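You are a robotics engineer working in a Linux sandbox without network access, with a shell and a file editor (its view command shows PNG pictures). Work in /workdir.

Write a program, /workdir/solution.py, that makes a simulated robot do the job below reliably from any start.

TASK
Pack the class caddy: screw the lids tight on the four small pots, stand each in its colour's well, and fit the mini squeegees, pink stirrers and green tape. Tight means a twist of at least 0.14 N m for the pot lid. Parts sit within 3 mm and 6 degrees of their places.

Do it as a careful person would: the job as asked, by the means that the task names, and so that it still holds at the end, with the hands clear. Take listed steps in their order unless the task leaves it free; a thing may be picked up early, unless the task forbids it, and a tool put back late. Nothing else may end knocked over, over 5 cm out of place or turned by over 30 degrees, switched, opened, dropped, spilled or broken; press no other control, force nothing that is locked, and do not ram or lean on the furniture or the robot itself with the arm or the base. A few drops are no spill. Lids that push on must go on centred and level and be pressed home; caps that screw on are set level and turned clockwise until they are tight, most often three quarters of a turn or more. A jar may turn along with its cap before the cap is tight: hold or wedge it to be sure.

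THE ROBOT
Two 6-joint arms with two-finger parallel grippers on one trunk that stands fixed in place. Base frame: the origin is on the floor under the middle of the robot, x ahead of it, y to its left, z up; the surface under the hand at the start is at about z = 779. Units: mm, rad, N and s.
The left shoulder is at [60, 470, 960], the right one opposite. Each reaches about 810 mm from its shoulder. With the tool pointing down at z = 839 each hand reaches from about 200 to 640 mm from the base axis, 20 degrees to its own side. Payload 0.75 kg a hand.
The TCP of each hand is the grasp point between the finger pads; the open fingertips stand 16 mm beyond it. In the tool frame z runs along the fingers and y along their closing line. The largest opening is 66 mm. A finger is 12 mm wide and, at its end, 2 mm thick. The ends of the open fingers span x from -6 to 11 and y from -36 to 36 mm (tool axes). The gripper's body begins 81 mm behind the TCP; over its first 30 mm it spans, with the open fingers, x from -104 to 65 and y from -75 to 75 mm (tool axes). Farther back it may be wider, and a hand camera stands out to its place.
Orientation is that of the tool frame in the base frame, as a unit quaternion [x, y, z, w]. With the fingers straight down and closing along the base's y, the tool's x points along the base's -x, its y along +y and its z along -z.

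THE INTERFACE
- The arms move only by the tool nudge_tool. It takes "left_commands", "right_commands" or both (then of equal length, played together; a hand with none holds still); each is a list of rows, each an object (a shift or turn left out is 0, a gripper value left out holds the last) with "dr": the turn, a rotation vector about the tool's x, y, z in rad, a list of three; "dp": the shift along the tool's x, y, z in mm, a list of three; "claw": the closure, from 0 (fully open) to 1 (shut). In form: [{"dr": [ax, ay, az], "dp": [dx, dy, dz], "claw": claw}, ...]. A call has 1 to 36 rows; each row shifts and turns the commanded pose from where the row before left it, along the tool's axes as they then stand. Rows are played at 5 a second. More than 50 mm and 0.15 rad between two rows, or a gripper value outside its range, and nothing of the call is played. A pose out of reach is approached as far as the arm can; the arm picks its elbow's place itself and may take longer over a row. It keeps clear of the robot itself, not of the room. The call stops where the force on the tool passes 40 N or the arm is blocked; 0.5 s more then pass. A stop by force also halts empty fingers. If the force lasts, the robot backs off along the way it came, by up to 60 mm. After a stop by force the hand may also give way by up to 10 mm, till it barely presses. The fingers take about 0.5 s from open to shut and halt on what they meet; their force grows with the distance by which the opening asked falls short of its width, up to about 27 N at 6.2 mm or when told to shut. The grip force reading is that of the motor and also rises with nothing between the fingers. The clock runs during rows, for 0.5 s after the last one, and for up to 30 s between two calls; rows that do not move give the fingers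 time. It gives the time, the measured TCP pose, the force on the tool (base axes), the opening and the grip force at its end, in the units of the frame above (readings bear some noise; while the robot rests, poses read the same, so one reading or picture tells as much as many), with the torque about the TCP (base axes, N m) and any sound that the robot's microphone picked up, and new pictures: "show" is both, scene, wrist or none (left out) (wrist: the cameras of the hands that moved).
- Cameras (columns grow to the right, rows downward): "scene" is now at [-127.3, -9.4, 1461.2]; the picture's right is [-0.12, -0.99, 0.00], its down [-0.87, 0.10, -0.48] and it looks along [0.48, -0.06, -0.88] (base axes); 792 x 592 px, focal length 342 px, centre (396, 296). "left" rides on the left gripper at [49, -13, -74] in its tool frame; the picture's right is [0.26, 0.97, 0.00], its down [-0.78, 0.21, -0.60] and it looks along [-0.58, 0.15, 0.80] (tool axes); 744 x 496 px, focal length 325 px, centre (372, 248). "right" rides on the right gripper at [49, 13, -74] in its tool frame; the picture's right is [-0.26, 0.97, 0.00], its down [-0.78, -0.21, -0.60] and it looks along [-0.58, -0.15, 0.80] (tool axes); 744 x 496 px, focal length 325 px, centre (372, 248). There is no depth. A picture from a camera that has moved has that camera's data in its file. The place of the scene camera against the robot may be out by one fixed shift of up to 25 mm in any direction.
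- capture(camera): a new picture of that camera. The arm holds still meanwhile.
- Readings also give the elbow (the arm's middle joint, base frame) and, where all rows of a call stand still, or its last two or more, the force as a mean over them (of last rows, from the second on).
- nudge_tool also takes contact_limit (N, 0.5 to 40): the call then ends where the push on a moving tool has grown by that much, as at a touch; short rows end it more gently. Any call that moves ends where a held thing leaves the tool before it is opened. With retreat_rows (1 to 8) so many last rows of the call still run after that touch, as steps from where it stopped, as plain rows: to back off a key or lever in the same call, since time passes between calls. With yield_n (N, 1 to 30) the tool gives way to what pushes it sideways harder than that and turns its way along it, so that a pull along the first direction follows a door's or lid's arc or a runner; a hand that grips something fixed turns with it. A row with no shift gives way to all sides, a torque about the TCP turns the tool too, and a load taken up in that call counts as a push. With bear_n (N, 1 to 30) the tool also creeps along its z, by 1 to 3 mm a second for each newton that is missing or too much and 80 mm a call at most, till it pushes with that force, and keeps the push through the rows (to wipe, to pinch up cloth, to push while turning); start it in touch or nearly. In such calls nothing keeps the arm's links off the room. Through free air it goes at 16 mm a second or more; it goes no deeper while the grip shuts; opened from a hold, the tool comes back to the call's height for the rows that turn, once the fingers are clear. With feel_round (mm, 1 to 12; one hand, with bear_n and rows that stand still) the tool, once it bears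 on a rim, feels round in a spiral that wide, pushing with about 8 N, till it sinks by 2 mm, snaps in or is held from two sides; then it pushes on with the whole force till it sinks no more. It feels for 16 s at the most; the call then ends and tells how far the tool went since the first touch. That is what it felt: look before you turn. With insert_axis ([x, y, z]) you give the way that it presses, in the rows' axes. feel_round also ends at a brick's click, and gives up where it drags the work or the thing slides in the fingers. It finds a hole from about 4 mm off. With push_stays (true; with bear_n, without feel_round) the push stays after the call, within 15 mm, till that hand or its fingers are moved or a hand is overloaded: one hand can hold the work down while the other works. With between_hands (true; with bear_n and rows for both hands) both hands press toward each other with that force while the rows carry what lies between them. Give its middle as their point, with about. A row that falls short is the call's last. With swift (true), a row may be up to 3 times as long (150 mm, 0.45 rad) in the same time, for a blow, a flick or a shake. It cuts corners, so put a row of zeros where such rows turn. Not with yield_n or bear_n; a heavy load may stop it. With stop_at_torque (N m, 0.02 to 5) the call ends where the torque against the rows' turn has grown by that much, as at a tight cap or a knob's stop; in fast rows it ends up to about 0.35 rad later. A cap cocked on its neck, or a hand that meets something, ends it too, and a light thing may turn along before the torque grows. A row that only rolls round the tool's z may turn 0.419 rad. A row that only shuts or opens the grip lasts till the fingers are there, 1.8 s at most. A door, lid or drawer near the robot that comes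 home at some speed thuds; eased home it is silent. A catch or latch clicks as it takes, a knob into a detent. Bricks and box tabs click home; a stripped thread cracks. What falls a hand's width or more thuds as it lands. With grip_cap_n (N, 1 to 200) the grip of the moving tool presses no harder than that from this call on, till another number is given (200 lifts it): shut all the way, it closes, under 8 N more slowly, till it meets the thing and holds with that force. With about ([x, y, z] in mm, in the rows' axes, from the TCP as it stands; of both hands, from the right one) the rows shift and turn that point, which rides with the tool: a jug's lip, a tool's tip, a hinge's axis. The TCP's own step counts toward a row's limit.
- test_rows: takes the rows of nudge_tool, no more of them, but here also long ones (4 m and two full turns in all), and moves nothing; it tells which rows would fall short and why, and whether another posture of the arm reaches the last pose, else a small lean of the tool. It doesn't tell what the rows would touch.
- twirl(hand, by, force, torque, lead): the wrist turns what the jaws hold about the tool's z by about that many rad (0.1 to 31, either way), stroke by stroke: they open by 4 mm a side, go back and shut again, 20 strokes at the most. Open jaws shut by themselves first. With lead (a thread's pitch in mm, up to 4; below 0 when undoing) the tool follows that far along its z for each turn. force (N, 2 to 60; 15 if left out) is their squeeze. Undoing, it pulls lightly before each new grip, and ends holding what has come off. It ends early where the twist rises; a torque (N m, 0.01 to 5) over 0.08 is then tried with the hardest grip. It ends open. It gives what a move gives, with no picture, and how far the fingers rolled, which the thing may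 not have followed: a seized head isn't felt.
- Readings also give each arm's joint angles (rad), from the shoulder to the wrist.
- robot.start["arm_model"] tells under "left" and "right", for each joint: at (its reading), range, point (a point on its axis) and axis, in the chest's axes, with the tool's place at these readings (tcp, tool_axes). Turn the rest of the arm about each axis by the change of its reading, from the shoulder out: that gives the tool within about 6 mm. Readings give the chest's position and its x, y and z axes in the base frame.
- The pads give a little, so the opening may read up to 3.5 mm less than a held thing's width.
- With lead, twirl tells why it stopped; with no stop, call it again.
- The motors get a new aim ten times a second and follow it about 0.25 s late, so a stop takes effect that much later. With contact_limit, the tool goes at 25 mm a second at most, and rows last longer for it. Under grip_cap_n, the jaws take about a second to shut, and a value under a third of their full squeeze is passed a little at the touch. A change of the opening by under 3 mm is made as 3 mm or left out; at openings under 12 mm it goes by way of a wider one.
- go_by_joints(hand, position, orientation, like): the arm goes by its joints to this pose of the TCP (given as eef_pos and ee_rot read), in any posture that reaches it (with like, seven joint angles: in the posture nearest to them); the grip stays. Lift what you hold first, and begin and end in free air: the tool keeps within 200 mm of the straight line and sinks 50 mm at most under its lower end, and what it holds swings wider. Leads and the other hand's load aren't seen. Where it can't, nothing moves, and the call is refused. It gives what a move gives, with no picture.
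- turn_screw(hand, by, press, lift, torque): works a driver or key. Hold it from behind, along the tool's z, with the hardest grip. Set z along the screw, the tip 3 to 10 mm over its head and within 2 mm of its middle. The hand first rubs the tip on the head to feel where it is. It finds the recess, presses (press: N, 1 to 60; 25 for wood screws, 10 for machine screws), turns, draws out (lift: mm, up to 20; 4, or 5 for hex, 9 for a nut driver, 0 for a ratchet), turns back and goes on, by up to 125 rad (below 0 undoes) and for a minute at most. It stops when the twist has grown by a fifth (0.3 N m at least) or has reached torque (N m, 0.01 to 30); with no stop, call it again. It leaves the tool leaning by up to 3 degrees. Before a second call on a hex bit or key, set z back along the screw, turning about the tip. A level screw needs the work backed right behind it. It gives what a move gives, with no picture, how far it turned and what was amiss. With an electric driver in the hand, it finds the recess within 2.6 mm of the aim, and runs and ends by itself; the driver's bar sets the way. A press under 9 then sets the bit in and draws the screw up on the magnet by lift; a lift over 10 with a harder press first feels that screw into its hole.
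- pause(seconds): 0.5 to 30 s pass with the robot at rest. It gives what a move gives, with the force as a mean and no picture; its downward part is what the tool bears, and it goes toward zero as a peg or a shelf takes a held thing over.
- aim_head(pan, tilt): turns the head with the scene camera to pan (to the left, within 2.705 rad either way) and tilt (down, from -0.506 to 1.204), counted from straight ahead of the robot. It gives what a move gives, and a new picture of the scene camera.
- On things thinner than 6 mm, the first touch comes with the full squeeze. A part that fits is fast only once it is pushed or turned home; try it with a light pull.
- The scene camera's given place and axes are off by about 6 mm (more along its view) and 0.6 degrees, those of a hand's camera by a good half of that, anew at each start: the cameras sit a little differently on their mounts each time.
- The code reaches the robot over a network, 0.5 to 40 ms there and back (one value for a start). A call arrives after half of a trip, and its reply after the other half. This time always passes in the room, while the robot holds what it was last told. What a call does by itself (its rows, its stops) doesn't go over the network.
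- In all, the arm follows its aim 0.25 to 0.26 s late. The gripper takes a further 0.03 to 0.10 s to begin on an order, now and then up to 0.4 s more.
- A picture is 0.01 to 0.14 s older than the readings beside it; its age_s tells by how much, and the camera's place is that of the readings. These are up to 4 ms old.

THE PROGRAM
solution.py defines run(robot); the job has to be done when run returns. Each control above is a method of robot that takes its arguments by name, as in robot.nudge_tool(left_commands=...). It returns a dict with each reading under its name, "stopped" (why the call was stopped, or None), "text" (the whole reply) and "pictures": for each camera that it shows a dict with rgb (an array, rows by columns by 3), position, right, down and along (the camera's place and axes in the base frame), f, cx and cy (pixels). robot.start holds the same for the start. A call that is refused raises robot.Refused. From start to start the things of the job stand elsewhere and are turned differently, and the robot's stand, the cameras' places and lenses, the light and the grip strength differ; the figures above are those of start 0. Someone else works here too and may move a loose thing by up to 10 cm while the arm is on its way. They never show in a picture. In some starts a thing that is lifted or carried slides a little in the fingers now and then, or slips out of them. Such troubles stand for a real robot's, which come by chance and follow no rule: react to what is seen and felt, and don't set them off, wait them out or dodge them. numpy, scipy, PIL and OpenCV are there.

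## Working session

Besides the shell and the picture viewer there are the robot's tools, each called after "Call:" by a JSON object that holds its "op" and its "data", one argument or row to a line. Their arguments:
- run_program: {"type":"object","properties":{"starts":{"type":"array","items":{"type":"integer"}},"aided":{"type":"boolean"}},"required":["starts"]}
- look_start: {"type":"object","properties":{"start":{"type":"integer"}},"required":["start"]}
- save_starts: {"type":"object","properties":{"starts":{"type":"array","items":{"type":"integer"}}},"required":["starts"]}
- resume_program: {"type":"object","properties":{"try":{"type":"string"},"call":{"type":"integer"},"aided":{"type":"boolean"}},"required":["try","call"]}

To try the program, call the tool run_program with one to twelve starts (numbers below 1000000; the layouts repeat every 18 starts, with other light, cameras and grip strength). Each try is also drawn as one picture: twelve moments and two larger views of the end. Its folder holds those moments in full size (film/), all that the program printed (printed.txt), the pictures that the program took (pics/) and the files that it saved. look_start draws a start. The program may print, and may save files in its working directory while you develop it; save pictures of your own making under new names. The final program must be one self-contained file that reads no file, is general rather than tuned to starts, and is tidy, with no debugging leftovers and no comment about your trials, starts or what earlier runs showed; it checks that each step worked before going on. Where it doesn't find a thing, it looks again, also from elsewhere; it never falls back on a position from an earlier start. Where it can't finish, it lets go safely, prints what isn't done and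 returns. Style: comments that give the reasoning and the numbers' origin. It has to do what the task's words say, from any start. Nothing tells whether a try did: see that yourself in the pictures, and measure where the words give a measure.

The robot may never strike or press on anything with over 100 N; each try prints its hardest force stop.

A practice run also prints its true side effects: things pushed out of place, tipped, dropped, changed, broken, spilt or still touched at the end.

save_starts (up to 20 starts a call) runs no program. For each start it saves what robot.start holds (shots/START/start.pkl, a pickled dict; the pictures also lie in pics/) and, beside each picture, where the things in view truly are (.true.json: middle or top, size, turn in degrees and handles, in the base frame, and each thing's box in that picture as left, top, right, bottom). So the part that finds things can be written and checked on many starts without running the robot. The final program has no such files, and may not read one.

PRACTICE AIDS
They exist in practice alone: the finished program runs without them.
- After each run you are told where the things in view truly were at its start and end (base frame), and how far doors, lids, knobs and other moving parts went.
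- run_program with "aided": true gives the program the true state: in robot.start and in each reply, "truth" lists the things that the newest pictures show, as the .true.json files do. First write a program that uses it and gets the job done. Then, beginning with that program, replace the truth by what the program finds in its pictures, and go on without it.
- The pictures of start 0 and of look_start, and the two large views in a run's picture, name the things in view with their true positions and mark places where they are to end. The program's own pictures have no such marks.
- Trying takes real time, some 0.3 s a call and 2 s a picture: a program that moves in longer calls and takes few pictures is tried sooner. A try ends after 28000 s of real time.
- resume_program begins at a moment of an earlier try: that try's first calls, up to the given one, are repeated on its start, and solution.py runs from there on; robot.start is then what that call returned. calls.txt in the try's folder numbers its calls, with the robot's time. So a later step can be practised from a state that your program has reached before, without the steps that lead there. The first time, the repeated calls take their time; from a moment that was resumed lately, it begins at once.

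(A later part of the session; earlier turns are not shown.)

```bash
cd /workdir; cat dev/src/d_shapes.py dev/src/e_view.py dev/src/f_sight.py
```

```text
# ---------------------------------------------------------------------------------------------
# The things, as measured in close pictures
# ---------------------------------------------------------------------------------------------

TABLE = 779.0
COLOURS = ("red", "yellow", "white", "blue")

# The caddy's frame lies in the middle of its top, x from the red well to the blue, y to the back.
CADDY_SIZE = np.array([250.0, 125.0, 22.0])
CADDY_TOP = TABLE + CADDY_SIZE[Z]
WELLS = {colour: (x, -28.0) for colour, x in zip(COLOURS, (-90.0, -30.0, 30.0, 90.0))}
RING_RADIUS = 28.0  # outer edge of the painted ring round a well
SLOTS = {"squeegee": [(-95.0, 38.0), (-45.0, 38.0)], "stirrer": [(68.0, 38.0), (103.0, 38.0)]}
SLOT_SIZE = {"squeegee": (37.0, 5.7), "stirrer": (8.7, 4.7)}
PEG, PEG_RADIUS, PEG_HEIGHT = (15.0, 38.0), 12.0, 20.0
HOLE_DEPTH = 15.0

# The drying block's frame is in the middle of its top too, x from the squeegees to the stirrers.
BLOCK_SIZE = np.array([104.0, 90.0, 29.0])
BLOCK_SLOTS = {"squeegee": [(-24.0, -25.0), (-24.0, 25.0)], "stirrer": [(33.0, -25.0), (33.0, 25.0)]}
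BLOCK_DEPTH = 24.0


def circle(radius, z, count=48):
    angles = np.linspace(0, 2 * np.pi, count, endpoint=False)
    return np.stack([radius * np.cos(angles), radius * np.sin(angles), np.full(count, z)], 1)


def drum(radius, low, high, chamfer=0.0):
    ends = [circle(radius - chamfer, low), circle(radius - chamfer, high)] if chamfer else []
    return np.vstack([circle(radius, low + chamfer), circle(radius, high - chamfer)] + ends)


def slab(*levels):
    """A flat convex part from its (width, thickness, height) at several levels."""
    return np.array([[x * width / 2, y * thickness / 2, z] for width, thickness, z in levels
                     for x in (-1, 1) for y in (-1, 1)])


class Box:
    """An obstacle: a box whose upright edges may be rounded, up to a cylinder."""

    def __init__(self, pose, low, high, rounded=False):
        self.into = inverse(pose @ shift(*np.add(low, high) / 2))
        self.half, self.top = np.subtract(high, low) / 2, (pose @ shift(*high))[Z, 3]
        self.radius = min(self.half[:2]) if rounded else 0.0

    def distance(self, points):
        beyond = np.abs(points @ self.into[:3, :3].T + self.into[:3, 3]) - self.half
        x, y, z = beyond[..., X] + self.radius, beyond[..., Y] + self.radius, beyond[..., Z]
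        side = np.hypot(np.maximum(x, 0), np.maximum(y, 0)) + np.minimum(np.maximum(x, y), 0) - self.radius
        return np.hypot(np.maximum(side, 0), np.maximum(z, 0)) + np.minimum(np.maximum(side, z), 0)


class Shape:
    """A thing's form as convex parts, given upright from its foot. Its own frame is at the
    height where it is gripped, and x is the way across which it is gripped."""

    def __init__(self, parts, grip_height, is_round, lying_tilt=np.pi / 2):
        self.parts = [part - [0, 0, grip_height] for part in parts]
        self.points = np.vstack(self.parts)
        self.grip_height, self.is_round = grip_height, is_round
        self.width = 2 * self.points[:, X].max()
        self.middle = shift(*(self.points.min(0) + self.points.max(0)) / 2)
        self.upright, self.lying = self.resting(np.eye(4)), self.resting(turn(X, lying_tilt))
        self.alike = spins(24 if is_round else 2)  # turns that leave it looking the same

    def boxes(self, pose):
        return [Box(pose, part.min(0), part.max(0), self.is_round) for part in self.parts]

    def foot(self, pose):
        """Height of the lowest point."""
        return carry(pose, self.points)[..., Z].min(-1)

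    def resting(self, attitude):
        """The attitude (a turn), set down on the table with its middle over the origin."""
        centred = attitude @ inverse(self.middle)
        return shift(z=TABLE - self.foot(centred)) @ centred


LID = Shape([drum(22.7, 0, 12, 0.8)], 6, True)
OPEN_POT = Shape([drum(22, 0, 27, 1.5), drum(20.25, 26, 36)], 17, True)
SHUT_POT = Shape([drum(22, 0, 27, 1.5), drum(22.7, 27, 39, 0.8)], 33, True)
TAPE = Shape([drum(20.6, 0, 15)], 7.5, True)
CADDY = Shape([slab((*CADDY_SIZE[:2], 0), CADDY_SIZE)], CADDY_SIZE[Z], False)
PEG_SHAPE = Shape([drum(PEG_RADIUS, 0, PEG_HEIGHT)], 10, True)
# Lying, a squeegee rests on its blade's end and its thicker handle, 0.06 rad off level.
SQUEEGEE = Shape([slab((34, 1.2, 0), (36, 4.3, 5), (36, 4.3, 39)),
                  slab((33.4, 6.2, 39), (35.4, 6.2, 40), (33.4, 8.2, 40), (35.4, 6.2, 51), (33.4, 8.2, 51), (33.4, 6.2, 52))],
                 45, False, np.pi / 2 - 0.06)
STIRRER = Shape([slab((7.85, 3.8, 0), (7.85, 3.8, 53.2)),
                 slab(*[(width, 3.8, z) for width, z in ((7.85, 52.2), (15.6, 60.2), (15.6, 78.8), (14.4, 81.2),
                                                         (11, 83.2), (6, 84.5), (0.5, 85))])], 69, False)


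# ---------------------------------------------------------------------------------------------
# Pictures
# ---------------------------------------------------------------------------------------------

# A pixel's tone is three log ratios: blue to red, green to both of these, and its brightness to
# the table's. The table's wood also serves as the white balance. These are bounds on the tones.
WOOD, WOOD_BOUNDS = np.array([-0.5, 0, 0]), np.array([(-0.95, -0.12, 4.45), (-0.3, 0.1, 5.5)])
TONES = {"red": ((-9, -9, -9), (-0.6, -0.2, -0.25)), "yellow": ((-9, 0.13, -9), (-0.42, 9, 9)),
         "white": ((-0.32, -0.1, -0.2), (0.05, 0.1, 9)), "blue": ((0.04, -0.12, -0.7), (9, 0.14, 9)),
         "lid": ((-0.7, -0.14, -9), (0.35, 0.12, -0.38)), "tape": ((-0.55, 0.14, -9), (0.15, 9, 9)),
         "squeegee": ((0.1, 0.14, -9), (9, 9, 9)), "stirrer": ((-0.95, -9, -0.95), (0, -0.11, 9))}
WORK_AREA = np.array([450, 0, TABLE, 360])  # a disc of table within reach: its middle and radius


def finger_wedges(width):
    """Hulls of the two fingers as their camera sees them, in the tool frame."""
    sections = [((-3, 10), 2.5, 16.5), ((-13, 31), 24, -55)]  # span in x, thickness, z
    return [np.array([[x, side * (width / 2 + y), z] for span, thickness, z in sections
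                      for x in span for y in (0, thickness)]) for side in (-1, 1)]


class View:
    """A picture with the pose of its camera, and a mask of what is hidden in it."""

    def __init__(self, picture, camera):
        self.rgb = picture["rgb"]
        self.colour = cv2.GaussianBlur(self.rgb.astype(np.float32), (0, 0), 0.6)
        self.focal = picture["f"]
        self.centre = np.array([picture["cx"], picture["cy"]]) - 0.5  # pixels count from their middles
        self.hidden = np.zeros(self.rgb.shape[:2], np.uint8)
        self.camera = camera
        red, green, blue = np.moveaxis(np.log(self.colour + 12), -1, 0)  # 12 keeps grain out of the darks
        tone = np.dstack([blue - red, green - (red + blue) / 2, (red + green + blue) / 3])
        probes = np.mgrid[:tone.shape[1]:4, :tone.shape[0]:4].reshape(2, -1).T
        places, tones = self.at_height(probes, TABLE), tone[probes[:, 1], probes[:, 0]]
        is_wood = np.all((tones > WOOD_BOUNDS[0]) & (tones < WOOD_BOUNDS[1]), 1)
        is_wood &= length(places - WORK_AREA[:3]) < WORK_AREA[3]
        cast = np.median(tones[is_wood] if is_wood.any() else WOOD_BOUNDS, 0) - WOOD
        unclipped = np.clip((255 - self.colour.max(-1, keepdims=True)) / 50, [0, 0, 1], 1)  # glare has no cast
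        self.tone = tone - cast * unclipped
        self.likenesses = {}

    def likeness(self, name):
        """For each pixel, from 0 to 1, whether it has this colour."""
        if name not in self.likenesses:
            low, high = TONES[name]
            inside = np.minimum(self.tone - low, high - self.tone) / [0.12, 0.08, 0.3]
            self.likenesses[name] = np.clip(0.5 + inside.min(-1), 0, 1).astype(np.float32)
        return self.likenesses[name]

    def project(self, points, pose=np.eye(4)):
        seen = carry(inverse(self.camera) @ pose, points)
        return seen[..., :2] / np.maximum(seen[..., 2:], 1.0) * self.focal + self.centre

    def at_height(self, pixels, z):
        rays = np.insert((pixels - self.centre) / self.focal, 2, 1.0, -1) @ self.camera[:3, :3].T
        return origin(self.camera) + rays * (z - self.camera[Z, 3]) / np.minimum(rays[..., 2:], -1e-3)

    def hull(self, points, pose=np.eye(4)):
        return cv2.convexHull(np.clip(self.project(points, pose), -4000, 4000).round().astype(np.int32))

    def hide(self, points, pose, margin=3):
        hull = self.hull(points, pose)
        cv2.fillConvexPoly(self.hidden, hull, 1)
        cv2.polylines(self.hidden, [hull], True, 1, 2 * margin)

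    def without(self, things, margin=3):
        """The same view with these things hidden too."""
        view = copy.copy(self)
        view.hidden = self.hidden.copy()
        for thing in things:
            points = carry(thing.pose, thing.shape.points)
            view.hide(np.maximum(points, [-np.inf, -np.inf, thing.floor()]), np.eye(4), margin)
        return view

    def shows(self, pixels):
        rows, columns = self.hidden.shape
        inside = np.all((pixels > 3) & (pixels < [columns - 4, rows - 4]), -1)
        return inside & (sample(self.hidden, pixels, cv2.INTER_NEAREST) == 0)


def hand_view(arm):
    view = View(arm.robot.capture(camera=arm.side)["pictures"][arm.side], arm.camera(arm.q))
    for wedge in finger_wedges(arm.width):
        view.hide(wedge, arm.pose)
    view.hidden[int(0.8 * len(view.hidden)):] = 1  # the fingers' roots fill the lowest fifth
    return view


def sample(image, pixels, method=cv2.INTER_LINEAR):
    rows = pixels.astype(np.float32).reshape(-1, pixels.shape[-2], 2)
    values = [cv2.remap(image, batch, None, method, borderMode=cv2.BORDER_REPLICATE)
              for batch in np.array_split(rows, len(rows) // 30000 + 1)]  # remap takes 32767 rows at most
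    return np.concatenate(values).reshape(pixels.shape[:-1] + image.shape[2:])


def strongest_step(image, pixels, normals, span, contrast):
    """Search across an outline for the edge: where it is, to a part of a pixel, and how strong.
    contrast rates the colour steps (inside less outside) along each line of search."""
    offsets = np.arange(-span - 1, span + 1.01, 0.5)
    profile = sample(image, pixels[:, None] + offsets[:, None] * normals[:, None])
    score = contrast(profile[:, :-2] - profile[:, 2:])
    best, each = np.argmax(score[:, 1:-1], 1) + 1, np.arange(len(pixels))
    before, peak, after = score[each, best - 1], score[each, best], score[each, best + 1]
    offset = offsets[best + 1] + 0.25 * (before - after) / np.minimum(before - 2 * peak + after, -1e-6)
    is_peak = (peak >= before) & (peak >= after)
    return pixels + np.where(is_peak, offset, 0)[:, None] * normals, np.where(is_peak, peak, 0)


class Fit:
    """A model's pose, fitted to edges in a view. find_edges(pose, span) gives the model's points
    in view, the edges found for them, the normals there and the weights (0: no edge). spread says
    how far the pose may differ from the guess, as a step in the guess's axes."""

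    def __init__(self, view, guess, spread, find_edges, spans, start=None):
        pose = guess if start is None else start
        prior = np.diag(1 / np.square(spread))
        self.support, self.count, self.information = 0.0, 0, np.zeros((6, 6))
        nudges = np.array([step_pose(step) for step in 1e-4 * np.eye(6)])
        for span in spans:
            points, edges, normals, weights = find_edges(pose, span)
            if np.count_nonzero(weights) < 8:
                self.support, self.count = 0.0, 0
                break
            for _ in range(4):
                misfit = np.sum((view.project(points, pose) - edges) * normals, -1)
                slope = (np.sum((view.project(points, pose @ nudges) - edges) * normals, -1) - misfit).T / 1e-4
                # Cauchy weights shed edges that belong to something else.
                trust = weights / (1 + (misfit / (0.25 * span)) ** 2) / max(0.25 * span, 1.0) ** 2
                self.information = slope.T @ (trust[:, None] * slope)
                pull = slope.T @ (trust * misfit) + prior @ step_between(guess, pose)
                pose = pose @ step_pose(-np.linalg.solve(self.information + prior, pull))
            self.count = np.count_nonzero((weights > 0) & (np.abs(misfit) < 1.0))
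            self.support = self.count / len(points)
        self.pose = pose


# ---------------------------------------------------------------------------------------------
# Seeing the caddy
# ---------------------------------------------------------------------------------------------

# The way that red, green and blue change from the wood to each painted ring, and to a dark slot.
RING_STEPS = unit(np.array([[-0.15, -0.9, -0.3], [0.3, 0.55, 0.1], [0.3, 0.6, 1.1], [-0.3, 0.3, 1.1]]))
SLOT_STEP = unit(np.array([-1.0, -1.0, -0.8]))


def caddy_marks():
    """Points along the edges on the caddy's top, with outward normals and colour steps.
    The top's own outline is wood against wood, so it has no step (zero)."""
    marks = []
    for (x, y), step in zip(WELLS.values(), RING_STEPS):
        marks += [(RING_RADIUS * normal + [x, y, 0], normal, step) for normal in circle(1, 0)]
    oblongs = [(centre, SLOT_SIZE[kind], SLOT_STEP) for kind in SLOTS for centre in SLOTS[kind]]
    for centre, size, step in oblongs + [((0, 0), CADDY_SIZE, np.zeros(3))]:
        for along, side in itertools.product((X, Y), (-1, 1)):
            normal, half = side * np.eye(3)[1 - along], size[along] / 2 - 1.2  # keep off the corners
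            middle = np.r_[centre, 0] + normal * size[1 - along] / 2
            marks += [(middle + offset * np.eye(3)[along], normal, step)
                      for offset in np.linspace(-half, half, int(3 * np.sqrt(size[along]) if step.any() else size[along] / 8))]
    return [np.array(column) for column in zip(*marks)]


MARKS, MARK_NORMALS, MARK_STEPS = caddy_marks()
PAINTED = MARK_STEPS.any(1)


def best_caddy_pose(view, poses, use=PAINTED):
    """Of many poses, the one at which the rings and slots stand out most from the wood."""
    tone = cv2.GaussianBlur(np.log(view.colour + 12), (0, 0), 1.2)
    scores = []
    for batch in np.array_split(poses, len(poses) // 500 + 1):
        inner, outer = (view.project((MARKS + side * 2.2 * MARK_NORMALS)[use], batch) for side in (-1, 1))
        steps = np.sum((sample(tone, inner) - sample(tone, outer)) * MARK_STEPS[use], -1)
        scores.append(np.sum(np.clip(steps, -0.4, 0.4) * view.shows(inner), -1))
    return poses[np.argmax(np.concatenate(scores))]


def fit_caddy(view, guess, spread, start=None, spans=(8, 6, 4, 3, 2, 2), weights=np.ones(len(MARKS))):
    def find_edges(pose, span):
        pixels = view.project(MARKS, pose)
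        along = unit(view.project(MARKS + 0.1 * np.cross(MARK_NORMALS, [0, 0, 1]), pose) - pixels)
        normals = np.stack([along[:, 1], -along[:, 0]], 1)
        use = view.shows(pixels) & (weights > 0) & (PAINTED | (span <= 3))  # the outline is easily confused
        if not use.any():
            return MARKS[use], pixels[use], normals[use], weights[use]
        edges, strength = strongest_step(
            view.colour, pixels[use], normals[use], span,
            lambda steps: np.where(PAINTED[use, None], np.sum(steps * MARK_STEPS[use, None], -1), length(steps)))
        return MARKS[use], edges, normals[use], weights[use] * (strength > 6)  # 6 is above the grain

    return Fit(view, guess, np.array(spread, float), find_edges, spans, start)


# ---------------------------------------------------------------------------------------------
# Seeing the loose things
# ---------------------------------------------------------------------------------------------

def outline(view, thing, poses, count, floor):
    """For each part of a thing: points spread evenly along its outline in the view, their pixels,
    the outward normals, and which of them show (those below floor are inside a holder)."""
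    directions = circle(1, 0, count)[:, :2].T
    extents = [view.project(part, poses) @ directions for part in thing.shape.parts]
    for part, extent, tone in zip(thing.shape.parts, extents, thing.tones):
        corners = part[np.argmax(extent, -2)]
        sides = np.diff(view.project(np.concatenate([corners, corners[:, :1]], 1), poses), axis=1)
        ends = np.cumsum(length(sides), 1)
        along = ends[:, -1:] * (np.arange(count) + 0.5) / count
        side = np.arange(len(poses))[:, None], np.sum(ends[:, None] < along[..., None], -1)
        share = ((ends[side] - along) / np.maximum(length(sides)[side], 1e-9))[..., None]
        points = share * corners[side] + (1 - share) * np.roll(corners, -1, 1)[side]
        pixels = view.project(points, poses)
        shows = view.shows(pixels) & (carry(poses, points)[..., Z] > floor)
        for other in extents:
            if other is not extent and tone != "lid":  # a lid stands out against its pot too
                shows &= np.any(pixels @ directions > other.max(1)[:, None], -1)
        yield points, pixels, unit(sides[side])[..., ::-1] * [1, -1], shows


FOUND, TRACE = 0.26, 0.12  # matches: a thing in plain sight gives about 0.5, bare table about 0


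def match(view, thing, poses, floor=0.0):
    """How well a thing would fit at each pose, up to 1: its colour just inside its outline and
    not just outside. The worst half of the outline counts again, as the corner of something large
    fits on one half only."""
    halves = np.array([np.roll(np.arange(24) < 12, first) for first in range(24)], float)
    scores = [np.zeros(0)]
    for batch in (poses[first:first + 1000] for first in range(0, len(poses), 1000)):
        offset = np.maximum(2 * view.focal / length(origin(batch) - origin(view.camera)), 1.6)[:, None, None]
        parts = []
        for tone, (_, pixels, normals, shows) in zip(thing.tones, outline(view, thing, batch, 24, floor)):
            inner, outer = (sample(view.likeness(tone), pixels + k * offset * normals) for k in (-1, 1.3))
            by_half = (((inner - outer) * shows) @ halves + 0.3) / (shows @ halves + 1)  # unseen: a weak fit
            parts.append((by_half.mean(1) + by_half.min(1)) / 2)
        scores.append(np.mean(parts, 0))
    return np.concatenate(scores)


def worth_matching(view, thing, poses):
    """A quick test for many poses: is the thing's colour there at all?"""
    top = thing.shape.parts[-1]
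    probes = 0.7 * top[::len(top) // 8] + 0.3 * top.mean(0)
    return sample(view.likeness(thing.tones[-1]), view.project(probes, poses)).mean(1) > 0.3


def fit_thing(view, thing, guess, spread, start=None, floor=0.0, spans=(9, 6, 4, 3, 2, 2)):
    # The colour's own step says precisely where an edge is, and the likeness that it is the right one.
    images = [np.dstack([view.colour, cv2.GaussianBlur(view.likeness(tone), (0, 0), 1.5)]) for tone in thing.tones]

    def contrast(steps):
        return length(steps[..., :3]) * np.sqrt(np.clip(4 * steps[..., 3], 0, 1))

    def find_edges(pose, span):
        found = []
        for image, part in zip(images, outline(view, thing, pose[None], 96, floor)):
            points, pixels, normals, shows = (column[0] for column in part)
            edges, strength = strongest_step(image, pixels, normals, span, contrast)
            found.append([column[shows] for column in (points, edges, normals, 1.0 * (strength > 3))])
        return [np.concatenate(column) for column in zip(*found)]

    return Fit(view, guess, np.array(spread, float), find_edges, spans, start)


TABLE_GRID = grid((180, 760), (-560, 560), 4)  # all of the table that the arms can reach


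def find_caddy(view):
    """The caddy anywhere on the table: likely places of its yellow ring, then any turn about those."""
    places = TABLE_GRID @ shift(z=CADDY_TOP)
    ring, beyond = (sample(view.likeness("yellow"), view.project(circle(radius, 0, 16), places)).mean(1)
                    for radius in (RING_RADIUS - 3, RING_RADIUS + 6))
    poses = combine(places[np.argsort(beyond - ring)[:60]], spins(180)) @ inverse(shift(*WELLS["yellow"]))
    return best_caddy_pose(view, poses)
```

```bash
cd /workdir; cat dev/src/g_world.py dev/src/h_calib.py dev/src/i_close.py
```

```text
# ---------------------------------------------------------------------------------------------
# What stands where, and ways through it
# ---------------------------------------------------------------------------------------------

# The hand behind the fingers, in the tool frame (the task's figures, split up as the pictures
# show it): the fingers' rail, the cameras on either side of it, the motor and the wrist.
HAND_BOXES = [((-30, -75, -111), (42, 75, -81)), ((-104, -23, -138), (-30, 23, -94)),
              ((36, -35, -115), (66, 35, -74)), ((-35, -35, -215), (35, 35, -111))]
FINGERTIP = 16.0
FURNITURE = [Box(np.eye(4), (-500, -1500, 0), (1500, 1500, TABLE)),
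             Box(np.eye(4), (-500, -1500, 0), (165, 1500, 836))]  # the robot's own platform
# The robot bars its hands from here, going by where it believes them to be (found with test_rows).
BARRED = Box(np.eye(4), (-500, -1500, 0), (180, 1500, 836))
HEADROOM = Box(np.eye(4), (0, -1500, 0), (1500, 1500, TABLE + 115))  # stirrers stand 90 mm high
PARKED = np.array([0.2, -0.15, 1.7, 0.0, 1.6, 0.0])  # high and aside, out of the head camera's sight
PASSING_GAP = 18.0  # a fast arm strays by about a centimetre


def balls_filling(low, high, radius, margin):
    """Balls (x, y, z, radius) on a grid that fill a box."""
    low, high = np.asarray(low, float), np.asarray(high, float)
    radius = min(radius, np.min(high - low) / 2)
    axes = [np.linspace(a + radius, b - radius, int((b - a - 2 * radius) / (1.6 * radius) + 1.9))
            for a, b in zip(low, high)]
    return np.array([[*centre, radius + margin] for centre in itertools.product(*axes)])


BODY_BALLS = np.vstack([balls_filling(low, high, 35, 6) for low, high in HAND_BOXES])


def hand_balls(width):
    """The hand as balls. The fingers are wedges; their margin grows toward the wrist."""
    balls = [BODY_BALLS]
    for back, side in itertools.product((1.5, 6, 12, 20, 30, 42, 56, 72), (-1, 1)):
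        half = 1 + 0.16 * back
        count = 4 if back < 25 else 3
        balls.append([[x, side * (width / 2 + half), FINGERTIP - back, half + 0.07 * back]
                      for x in np.linspace(-6 - 0.1 * back + half, 10.5 + 0.29 * back - half, count)])
    return np.vstack(balls)


def shape_balls(shape):
    balls = np.vstack([balls_filling(part.min(0), part.max(0), 8, 1) for part in shape.parts])
    if shape.is_round:  # draw the corners in
        out = length(balls[:, :2])
        balls[:, :2] *= np.minimum((shape.width / 2 + 1 - balls[:, 3]) / np.maximum(out, 1), 1)[:, None]
    return balls


def gaps(poses, balls, boxes):
    """The least gap between the balls and each box (last axis), at each pose of the balls' frame."""
    centres = carry(poses, balls[:, :3])
    return np.stack([np.min(box.distance(centres) - balls[:, 3], -1) for box in boxes], -1)


class Thing:
    def __init__(self, kind, shape, colour=None):
        self.kind, self.shape, self.colour = kind, shape, colour
        self.name = f"{colour} {kind}" if colour else kind
        self.tones = [colour or kind] * len(shape.parts)
        self.pose = None  # None: not found
        self.last_pose = None  # where it was lost
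        self.tumbled = False  # it has fallen, and may have come to rest anywhere and anyhow
        self.grasp = None  # while it is held, its pose in the tool frame
        self.tight = False  # of a pot: its lid is on and tight
        self.seats = []  # where it may go, as poses in the caddy's frame
        self.first_slot = self.slot = None  # while it stands in the drying block, its pose in the block's frame
        self.seat = None  # once it is in the caddy, its pose in the caddy's frame
        self.packed = False  # it has been seen to sit right there
        self.false_leads = []  # poses at which it was seen from afar, but not from close by

    def lose(self, pose):
        self.tumbled |= self.grasp is not None or self.seat is not None or len(self.false_leads) > 1
        self.last_pose, self.pose, self.grasp, self.seat, self.packed = pose, None, None, None, False

    def reshape(self, shape):
        if shape is not self.shape:  # a pot gains or loses its lid
            self.pose = None if self.pose is None else self.pose @ shift(z=shape.grip_height - self.shape.grip_height)
            self.shape, self.tones = shape, [self.colour, "lid" if shape is SHUT_POT else self.colour]

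    def clearest(self):
        """What to look for: of a shut pot in or over its well only the lid, as the well has the pot's colour."""
        return Thing("lid", LID) if self.shape is SHUT_POT and (self.seat is not None or self.grasp is not None) else self

    def floor(self):
        """The level below which it is hidden in its holder."""
        if self.seat is not None and self.kind != "tape":
            return CADDY_TOP + 1.5
        return 0.0 if self.slot is None else TABLE + BLOCK_SIZE[Z] + 1.5


class World:
    def __init__(self, arms):
        self.arms = arms
        self.caddy = self.block = None
        self.area = None  # the part of the table that is known to be good for putting things down
        self.pots = [Thing("pot", OPEN_POT, colour) for colour in COLOURS]
        self.lids = [Thing("lid", LID) for _ in COLOURS]
        self.squeegees = [Thing("squeegee", SQUEEGEE) for _ in SLOTS["squeegee"]]
        self.stirrers = [Thing("stirrer", STIRRER) for _ in SLOTS["stirrer"]]
        self.tape = Thing("tape", TAPE)
        self.tape.seats = [shift(*PEG, TAPE.grip_height)]
        for pot in self.pots:
            pot.seats = [shift(*WELLS[pot.colour], SHUT_POT.grip_height - HOLE_DEPTH)]
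        for parts in self.squeegees, self.stirrers:
            kind, height = parts[0].kind, parts[0].shape.grip_height
            seats = [shift(*slot, height - HOLE_DEPTH) for slot in SLOTS[kind]]
            for part, slot in zip(parts, BLOCK_SLOTS[kind]):
                part.seats = seats
                part.first_slot = part.slot = shift(*slot, height - BLOCK_DEPTH)

    @property
    def things(self):
        return itertools.chain(self.pots, self.lids, self.squeegees, self.stirrers, [self.tape])

    def lost_lids(self):
        return [lid for lid in self.lids if lid.pose is None and lid.last_pose is not None]

    def put_lid_on(self, pot, lid):
        self.lids.remove(lid)
        pot.reshape(SHUT_POT)

    def take_lid_off(self, pot):
        lid = Thing("lid", LID)
        self.lids.append(lid)
        pot.reshape(OPEN_POT)
        return lid

    def standing(self, but=()):
        """The things that are known to be on the table or in a holder."""
        return [thing for thing in self.things if thing.pose is not None and thing.grasp is None and thing not in but]

    def set_caddy(self, pose):
        self.caddy = flat(pose, CADDY_TOP)
        for thing in self.things:
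            if thing.seat is not None:
                thing.pose = self.caddy @ thing.seat

    def set_block(self, pose):
        self.block = pose
        for thing in self.things:
            if thing.slot is not None:
                thing.pose = pose @ thing.slot

    def holders(self):
        boxes = [Box(pose, size * [-0.5, -0.5, -1], size * [0.5, 0.5, 0])
                 for pose, size in ((self.caddy, CADDY_SIZE), (self.block, BLOCK_SIZE)) if pose is not None]
        return boxes + ([] if self.caddy is None else PEG_SHAPE.boxes(self.caddy @ shift(*PEG, PEG_SHAPE.grip_height)))

    def obstacles(self, but=()):
        return FURNITURE + self.holders() + [box for thing in self.standing(but) for box in thing.shape.boxes(thing.pose)]

    def room(self, thing, poses):
        """The gap between a thing at these poses and all else on the table."""
        boxes = self.obstacles(but=[thing])[len(FURNITURE):]
        return gaps(poses, shape_balls(thing.shape), boxes).min(-1)

    def on_top(self, spots):
        """Shifts along the table, each raised to the top of the holder that stands there."""
        probes = origin(spots) + [0, 0, TABLE + 1]
        return shift(z=np.max([(box.top - TABLE) * (box.distance(probes) < 0) for box in self.holders()], 0)) @ spots

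    def in_holder(self, thing, pose):
        return gaps(pose, shape_balls(thing.shape), self.holders()).min() < -3

    def survey_area(self):
        """There is surely table between the things. Its front edge runs square to the robot."""
        points = np.vstack([carry(thing.pose, circle(22, 0)) for thing in self.standing()] + [carry(self.caddy, MARKS)])
        low, high = points.min(0), points.max(0)
        self.area = Delaunay(np.vstack([points[:, :2], [[low[X] + 10, low[Y] + 10], [low[X] + 10, high[Y] - 10]]]))

    def over_table(self, points):
        """Whether all these points (last but one axis) lie over that area."""
        return np.all(self.area.find_simplex(points[..., :2]) >= 0, -1)

    def other(self, arm):
        return self.arms[arm is self.arms[0]]

    @staticmethod
    def balls(arm):
        """The hand, with what it holds."""
        if arm.load is None:
            return hand_balls(arm.width)
        load = shape_balls(arm.load.shape)
        return np.vstack([hand_balls(arm.width), np.c_[carry(arm.load.grasp, load[:, :3]), load[:, 3]]])

    @staticmethod
    def arm_boxes(arm, q):
        tool, finger = arm.tool(q), arm.width / 2
        return ([Box(tool, low, high) for low, high in HAND_BOXES]
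                + [Box(tool, (-14, -finger - 26, -81), (34, finger + 26, -25)),
                   Box(tool, (-10, -finger - 15, -25), (22, finger + 15, FINGERTIP)),
                   Box(arm.elbow(q), (-40, -40, -40), (40, 40, FOREARM + 40), rounded=True)])

    @staticmethod
    def ways(arm, goal):
        """Ways to some joint angles, the plainest first: straight, over the top, or drawn back toward
        the shoulder. Going straight in joint space keeps the arm within its ranges."""
        ends = arm.tool(np.array([arm.q, goal]))
        heights, homeward = origin(ends)[:, Z], unit(arm.shoulder[:2] - origin(ends)[:, :2])
        # The lowest comes first, so that a thing that slips out falls least.
        rises = [heights.max() + rise - heights for rise in (0, 15, 30, 50, 75, 105, 140, 180)]
        detours = [shift(z=rise) @ ends for rise in rises]
        for rise in np.zeros(2), rises[0], rises[3]:
            drawn = shift(*130 * homeward.T, rise) @ ends
            detours += [drawn[1:], drawn[:1], drawn]
        between = (arm.solve(detour, pull_in=True) for detour in detours)
        return [np.array([arm.q, goal])] + [np.array([arm.q, *each, goal]) for each in between if reached(each).all()]

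    def free_way(self, arm, goal, boxes):
        """The first way that passes all the boxes well, else the one that does best; None if none does."""
        best, best_lack, balls = None, np.inf, self.balls(arm)
        for way in self.ways(arm, goal):
            path = np.vstack([np.linspace(a, b, int(np.abs(b - a).max() / 0.025) + 2) for a, b in zip(way, way[1:])])
            poses = arm.tool(path)
            gap = np.c_[gaps(poses, balls, boxes), gaps(arm.believed(path), hand_balls(arm.width), [BARRED])]
            run = np.r_[0, np.cumsum(length(np.diff(origin(poses), axis=0)))][:, None]
            # Near its ends the way may be as close to something as the ends themselves are.
            needed = np.minimum(np.minimum(gap[0] + 0.3 * run, gap[-1] + 0.3 * (run[-1] - run)) - 2, PASSING_GAP)
            lack = np.max(needed - gap)
            if lack < best_lack and np.all(gap > np.minimum(needed, 4)):
                best, best_lack = way, lack
            if best_lack <= 0:
                break
        return best

    def travel(self, arm, goal, extra=()):
        """Take an arm to these joint angles, past everything."""
        if not reached(goal):
            raise Setback(f"the {arm.side} arm does not reach there")
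        other = self.other(arm)
        boxes = self.obstacles() + self.arm_boxes(other, other.q) + list(extra)
        if other.load is not None:
            boxes += other.load.shape.boxes(other.pose @ other.load.grasp)
        way = self.free_way(arm, goal, boxes)
        if way is None:
            raise Setback(f"the {arm.side} arm has no free way")
        # The arm trails its aim and would cut the corners, so each leg is a move of its own.
        for before, q in zip(way, way[1:]):
            if np.abs(q - before).max() > 0.001:
                arm.follow([q], pace=0.7 if arm.load else 1.0)

    def viewpoints(self, arm, point, scatter, distances, count=1500):
        """Postures, well above everything, from which a point shows over the fingers."""
        random = np.random.default_rng(0)
        draw = lambda low, high: random.uniform(low, high, count)
        target = point + scatter * np.stack([draw(-0.4, 0.4), draw(-1, 1), np.zeros(count)], 1)
        heading = np.arctan2(*(target - arm.shoulder)[:, [Y, X]].T) + draw(-1.2, 1.2)
        tool = turn(Z, heading) @ turn(Y, -draw(-0.3, 0.9)) @ DOWN @ turn(Z, draw(-2.8, 2.8))
        sight = unit(np.array([0, -0.4, 1])) * draw(*distances)[:, None]  # the picture's upper middle
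        tool[:, :3, 3] = target - carry(tool @ arm.mount, sight[:, None])[:, 0]
        q, other = arm.solve(tool), self.other(arm)
        clear = gaps(tool, hand_balls(OPEN), [HEADROOM] + self.arm_boxes(other, other.q)).min(-1) > 10
        return q[clear & np.all(q > JOINT_MIN + SPARE, 1) & (np.abs(q[:, SWIVEL]) < 1.4) & (q[:, WRIST] > 0.4)]

    def look_down_on(self, point, arms, distances):
        """The steepest view of a point that one of these hands can get."""
        ways = [(apart(arm.camera(q), shift(*point)), arm, q) for arm in arms
                for q in self.viewpoints(arm, point, 20, distances)]
        if not ways:
            raise Setback("no hand can look there")
        _, arm, q = min(ways, key=lambda way: way[0])
        self.park(self.other(arm))
        self.travel(arm, q, [HEADROOM])
        return hand_view(arm)

    def park(self, arm):
        if not is_parked(arm):
            self.travel(arm, parked(arm))


def parked(arm):
    return PARKED * [-np.sign(arm.shoulder[Y]), 1, 1, 1, 1, 1]


def is_parked(arm):
    return np.abs(arm.q - parked(arm)).max() < 0.1


def flat(pose, z):
    """A pose laid level at a given height."""
    return shift(*origin(pose)[:2], z) @ turn(Z, yaw_of(pose))


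# ---------------------------------------------------------------------------------------------
# Calibration
# ---------------------------------------------------------------------------------------------

class Calibration:
    """The arms' readings are out by up to 25 mm and 8 degrees, but in the same way all through a
    job. Each hand looks at the caddy from several postures, and the errors of both arms are
    fitted together with the caddy's place, so that all these looks agree."""

    LOOKS = 8  # six numbers each, for an arm's 17 unknowns
    CADDY_SPREAD = np.array([15, 15, 0.04])  # the head camera's doubt in x, y and yaw
    LOOK_FLOOR = np.array([0.25, 0.25, 0.25, 0.002, 0.002, 0.0015])  # no look is trusted beyond this

    def __init__(self, world):
        self.world, self.first_caddy = world, world.caddy
        self.looks = {arm: [] for arm in world.arms}
        self.unknowns = np.zeros(2 * len(ERROR_SPREAD) + 3)  # each in units of its spread
        self.covariance = np.eye(len(self.unknowns))
        self.random = np.random.default_rng(0)

    def adopt(self, unknowns):
        for arm, errors in zip(self.world.arms, unknowns[:-3].reshape(2, -1)):
            arm.set_errors(errors * ERROR_SPREAD)
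        x, y, yaw = unknowns[-3:] * self.CADDY_SPREAD
        self.world.caddy = self.first_caddy @ shift(x, y) @ turn(Z, yaw)

    def expected(self, arm, q):
        return inverse(arm.camera(q)) @ self.world.caddy

    def slopes(self, arm, q):
        """How the caddy, as seen from these postures, changes with each unknown."""
        before, columns = self.expected(arm, q), []
        for change in 1e-3 * np.eye(len(self.unknowns)):
            self.adopt(self.unknowns + change)
            columns.append(step_between(before, self.expected(arm, q)) / 1e-3)
        self.adopt(self.unknowns)
        return np.stack(columns, -1)

    def misfits(self, unknowns):
        self.adopt(unknowns)
        rows = [unknowns]
        for arm, looks in self.looks.items():
            if looks:
                q, seen, weights = map(np.array, zip(*looks))
                rows.append((weights @ step_between(seen, self.expected(arm, q))[..., None]).ravel())
        return np.concatenate(rows)

    def look(self, arm):
        view = hand_view(arm)
        slope = self.slopes(arm, arm.q)
        doubt = slope @ self.covariance @ slope.T + np.diag(np.square(4 * self.LOOK_FLOOR))
        steps = self.random.multivariate_normal(np.zeros(6), 2 * doubt, 15000)
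        tries = shift(*steps[:, :3].T) @ turn(X, steps[:, 3]) @ turn(Y, steps[:, 4]) @ turn(Z, steps[:, 5])
        start = best_caddy_pose(view, self.world.caddy @ tries)
        fit = fit_caddy(view, self.world.caddy, [40, 40, 40, 0.2, 0.2, 0.2], start)
        if fit.support < 0.6 or fit.count < 100:
            return False
        doubt = np.linalg.inv(fit.information) + np.diag(np.square(self.LOOK_FLOOR))
        self.looks[arm].append((arm.q, inverse(view.camera) @ fit.pose, np.linalg.inv(np.linalg.cholesky(doubt))))
        solution = least_squares(self.misfits, self.unknowns, loss="soft_l1", f_scale=2, max_nfev=12)
        self.unknowns, self.covariance = solution.x, np.linalg.inv(solution.jac.T @ solution.jac)
        self.adopt(self.unknowns)
        return True

    def run(self):
        for arm in self.world.arms:
            postures = self.world.viewpoints(arm, origin(self.world.caddy @ shift(y=-15)), 50, (190, 290))
            for _ in range(2 * self.LOOKS):
                if len(self.looks[arm]) == self.LOOKS or not len(postures):
                    break
                # The next posture is the one with most to tell, for the way that it takes.
                slopes = self.slopes(arm, postures) / self.LOOK_FLOOR[:, None]
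                gain = np.linalg.slogdet(np.eye(6) + slopes @ self.covariance @ np.swapaxes(slopes, 1, 2))[1]
                best = np.argmax(gain - 0.3 * np.abs(postures - arm.q).max(1))
                self.world.travel(arm, postures[best], [HEADROOM])
                postures = np.delete(postures, best, 0)
                self.look(arm)
            self.world.park(arm)
            if len(self.looks[arm]) < self.LOOKS - 2:
                raise Setback(f"the {arm.side} hand could not make out the caddy")
        if np.sqrt(np.mean(np.square(self.misfits(self.unknowns)))) > 3:
            raise Setback("the looks at the caddy disagree; it may have been moved")


# ---------------------------------------------------------------------------------------------
# Close looks
# ---------------------------------------------------------------------------------------------

# How far a thing may be from where it is expected, as a step in its own axes.
SPREAD_UPRIGHT = [10, 10, 0.7, 0.005, 0.005, 0.01]
SPREAD_IN_HOLDER = [10, 10, 0.7, 0.06, 0.02, 0.06]
SPREAD_LYING = [10, 0.7, 10, 0.01, 0.3, 0.01]
SPREAD_PROPPED = [10, 10, 10, 0.3, 0.3, 0.3]
GOOD_FIT = 0.4  # the share of an outline that must lie on edges; labels and glare take the rest


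def best_fit(view, thing, tries, spread, floor=0.0):
    """Fit a thing, beginning at the three best of many poses that lie apart, since a shadow of
    about its colour may mislead one of them. None if it is not there."""
    tries, fits = tries[worth_matching(view, thing, tries)] if len(tries) > 1000 else tries, []
    tries = tries[np.argsort(-match(view, thing, tries, floor))]
    while len(tries) and len(fits) < 3:
        fits.append(fit_thing(view, thing, tries[0], spread, floor=floor))
        tries = tries[apart(tries, tries[0]) > 4]
    good = [fit for fit in fits if fit.support > GOOD_FIT and match(view, thing, fit.pose[None], floor)[0] > TRACE]
    return max(good, key=lambda fit: fit.support, default=None)


def propped_poses(view, thing):
    """Poses for a thing that may be propped up anyhow, on the table or on up to a pot's height of
    other things: rounds of random tries, each finer than the last and spread about its best."""
    random, shape = np.random.default_rng(0), thing.shape

    def steps(count, size, angle):
        poses = shift(*random.normal(0, size, (3, count)))
        poses[:, :3, :3] = Rotation.from_rotvec(random.normal(0, angle, (count, 3))).as_matrix()
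        return poses

    poses = thing.pose @ shape.middle @ steps(40000, 15, 2) @ inverse(shape.middle)
    # A round thing's outline is the same upside down.
    poses = poses[worth_matching(view, thing, poses) & (tilt_of(poses) < (1.7 if shape.is_round else 2.3))]
    for size in 5, 3, 1.5:
        poses = poses[np.abs(shape.foot(poses) - TABLE - 22) < 26]
        poses = combine(poses[np.argsort(-match(view, thing, poses))[:30]], steps(60, size, size / 25))
    return poses


def sight(world, view, thing):
    """Find a standing thing in a close view, to a part of a mm, and tell how it stands."""
    shape, pose, eye = thing.shape, thing.pose, origin(view.camera)
    view = view.without(other for other in world.standing(but=[thing])
                        if length(origin(other.pose) - eye) < length(origin(pose) - eye))
    nearby, fits = grid((-24, 24), (-24, 24), 3), []

    def consider(tries, spread, floor=0.0, doubt=0.0):
        if fit := best_fit(view, thing.clearest(), tries, spread, floor):
            fits.append((fit.support - doubt, fit.pose))

    if thing.slot is not None or thing.seat is not None:
        consider(combine(nearby, pose @ turn(Z, np.array([-0.15, 0, 0.15]))), SPREAD_IN_HOLDER, thing.floor())
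    else:
        there = nearby @ flat(pose @ shape.middle, 0)
        there = world.on_top(there) if thing.tumbled else there
        if shape.is_round:
            # Seen from nearly above, a pot's glossy side mirrors the table, and its foot is lost.
            for floor in [0.0] + [TABLE + 5] * (thing.kind == "pot"):
                consider(there @ shape.upright, SPREAD_UPRIGHT, floor)
        # Partly hidden, a lying part looks the same end for end, so the way it was thought to point is favoured.
        headings = turn(Z, np.arctan2(pose[Y, Z], pose[X, Z])) @ spins(24)
        for reverse, half in enumerate(np.split(headings, 2)):
            consider(combine(there, half @ shape.lying), SPREAD_LYING, doubt=0.1 * (reverse or shape.is_round))
        # A fit that is free in all six ways finds more edges, right or wrong, so it has to do well.
        if thing.tumbled and not any(support > 0.7 for support, _ in fits):
            consider(propped_poses(view, thing), SPREAD_PROPPED, doubt=0.15)
    if thing.tumbled: say('  tumbled',thing.name,[(round(s,2),origin(p).round(),round(tilt_of(p),2)) for s,p in fits])
    support, found = max(fits, key=lambda fit: fit[0], default=(0, None))
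    if support < GOOD_FIT:
        thing.false_leads.append(pose)
        thing.lose(pose)
        raise Setback(f"the {thing.name} is not where it was seen")
    if thing.slot is not None:  # the block and the other parts in it go along
        world.set_block(shift(*origin(found - world.block @ thing.slot)[:2]) @ world.block)
    thing.pose = found
    if thing.seat is not None and not shape.is_round:
        # Its lean shows poorly, but the shift of its head well, and it pivots 5 mm down in its slot.
        seat, lever = world.caddy @ thing.seat, thing.seat[Z, 3] + 5
        x, y, z = origin(inverse(seat) @ found)
        thing.pose = seat @ step_pose([x, y, z, -y / lever, x / lever, 0])
    return found


def nearness(seat):
    """Weights for the caddy's marks. Those near a seat count most, so that what is wrong with the
    arm's calibration is the same for the seat and for the thing above it."""
    return PAINTED * (0.2 + 1 / (1 + np.square(length(MARKS[:, :2] - origin(seat)[:2]) / 25)))


def sight_caddy(view, world, seat):
    """Place the caddy as this view has it; False if it is not there."""
    view = view.without(world.standing())
    starts, showing = [world.caddy], PAINTED & view.shows(view.project(MARKS, world.caddy))
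    if showing.any():
        starts.append(best_caddy_pose(view, world.caddy @ grid((-8, 8), (-8, 8), 1), showing))
    fit = max((fit_caddy(view, world.caddy, [4, 4, 0.8, 0.004, 0.004, 0.02], start, (5, 4, 3, 2, 2), nearness(seat))
               for start in starts), key=lambda each: each.count)
    if fit.support < GOOD_FIT or fit.count < 10:
        say('  caddy fit',fit.support,fit.count)
        return False
    world.set_caddy(fit.pose)
    return True
```

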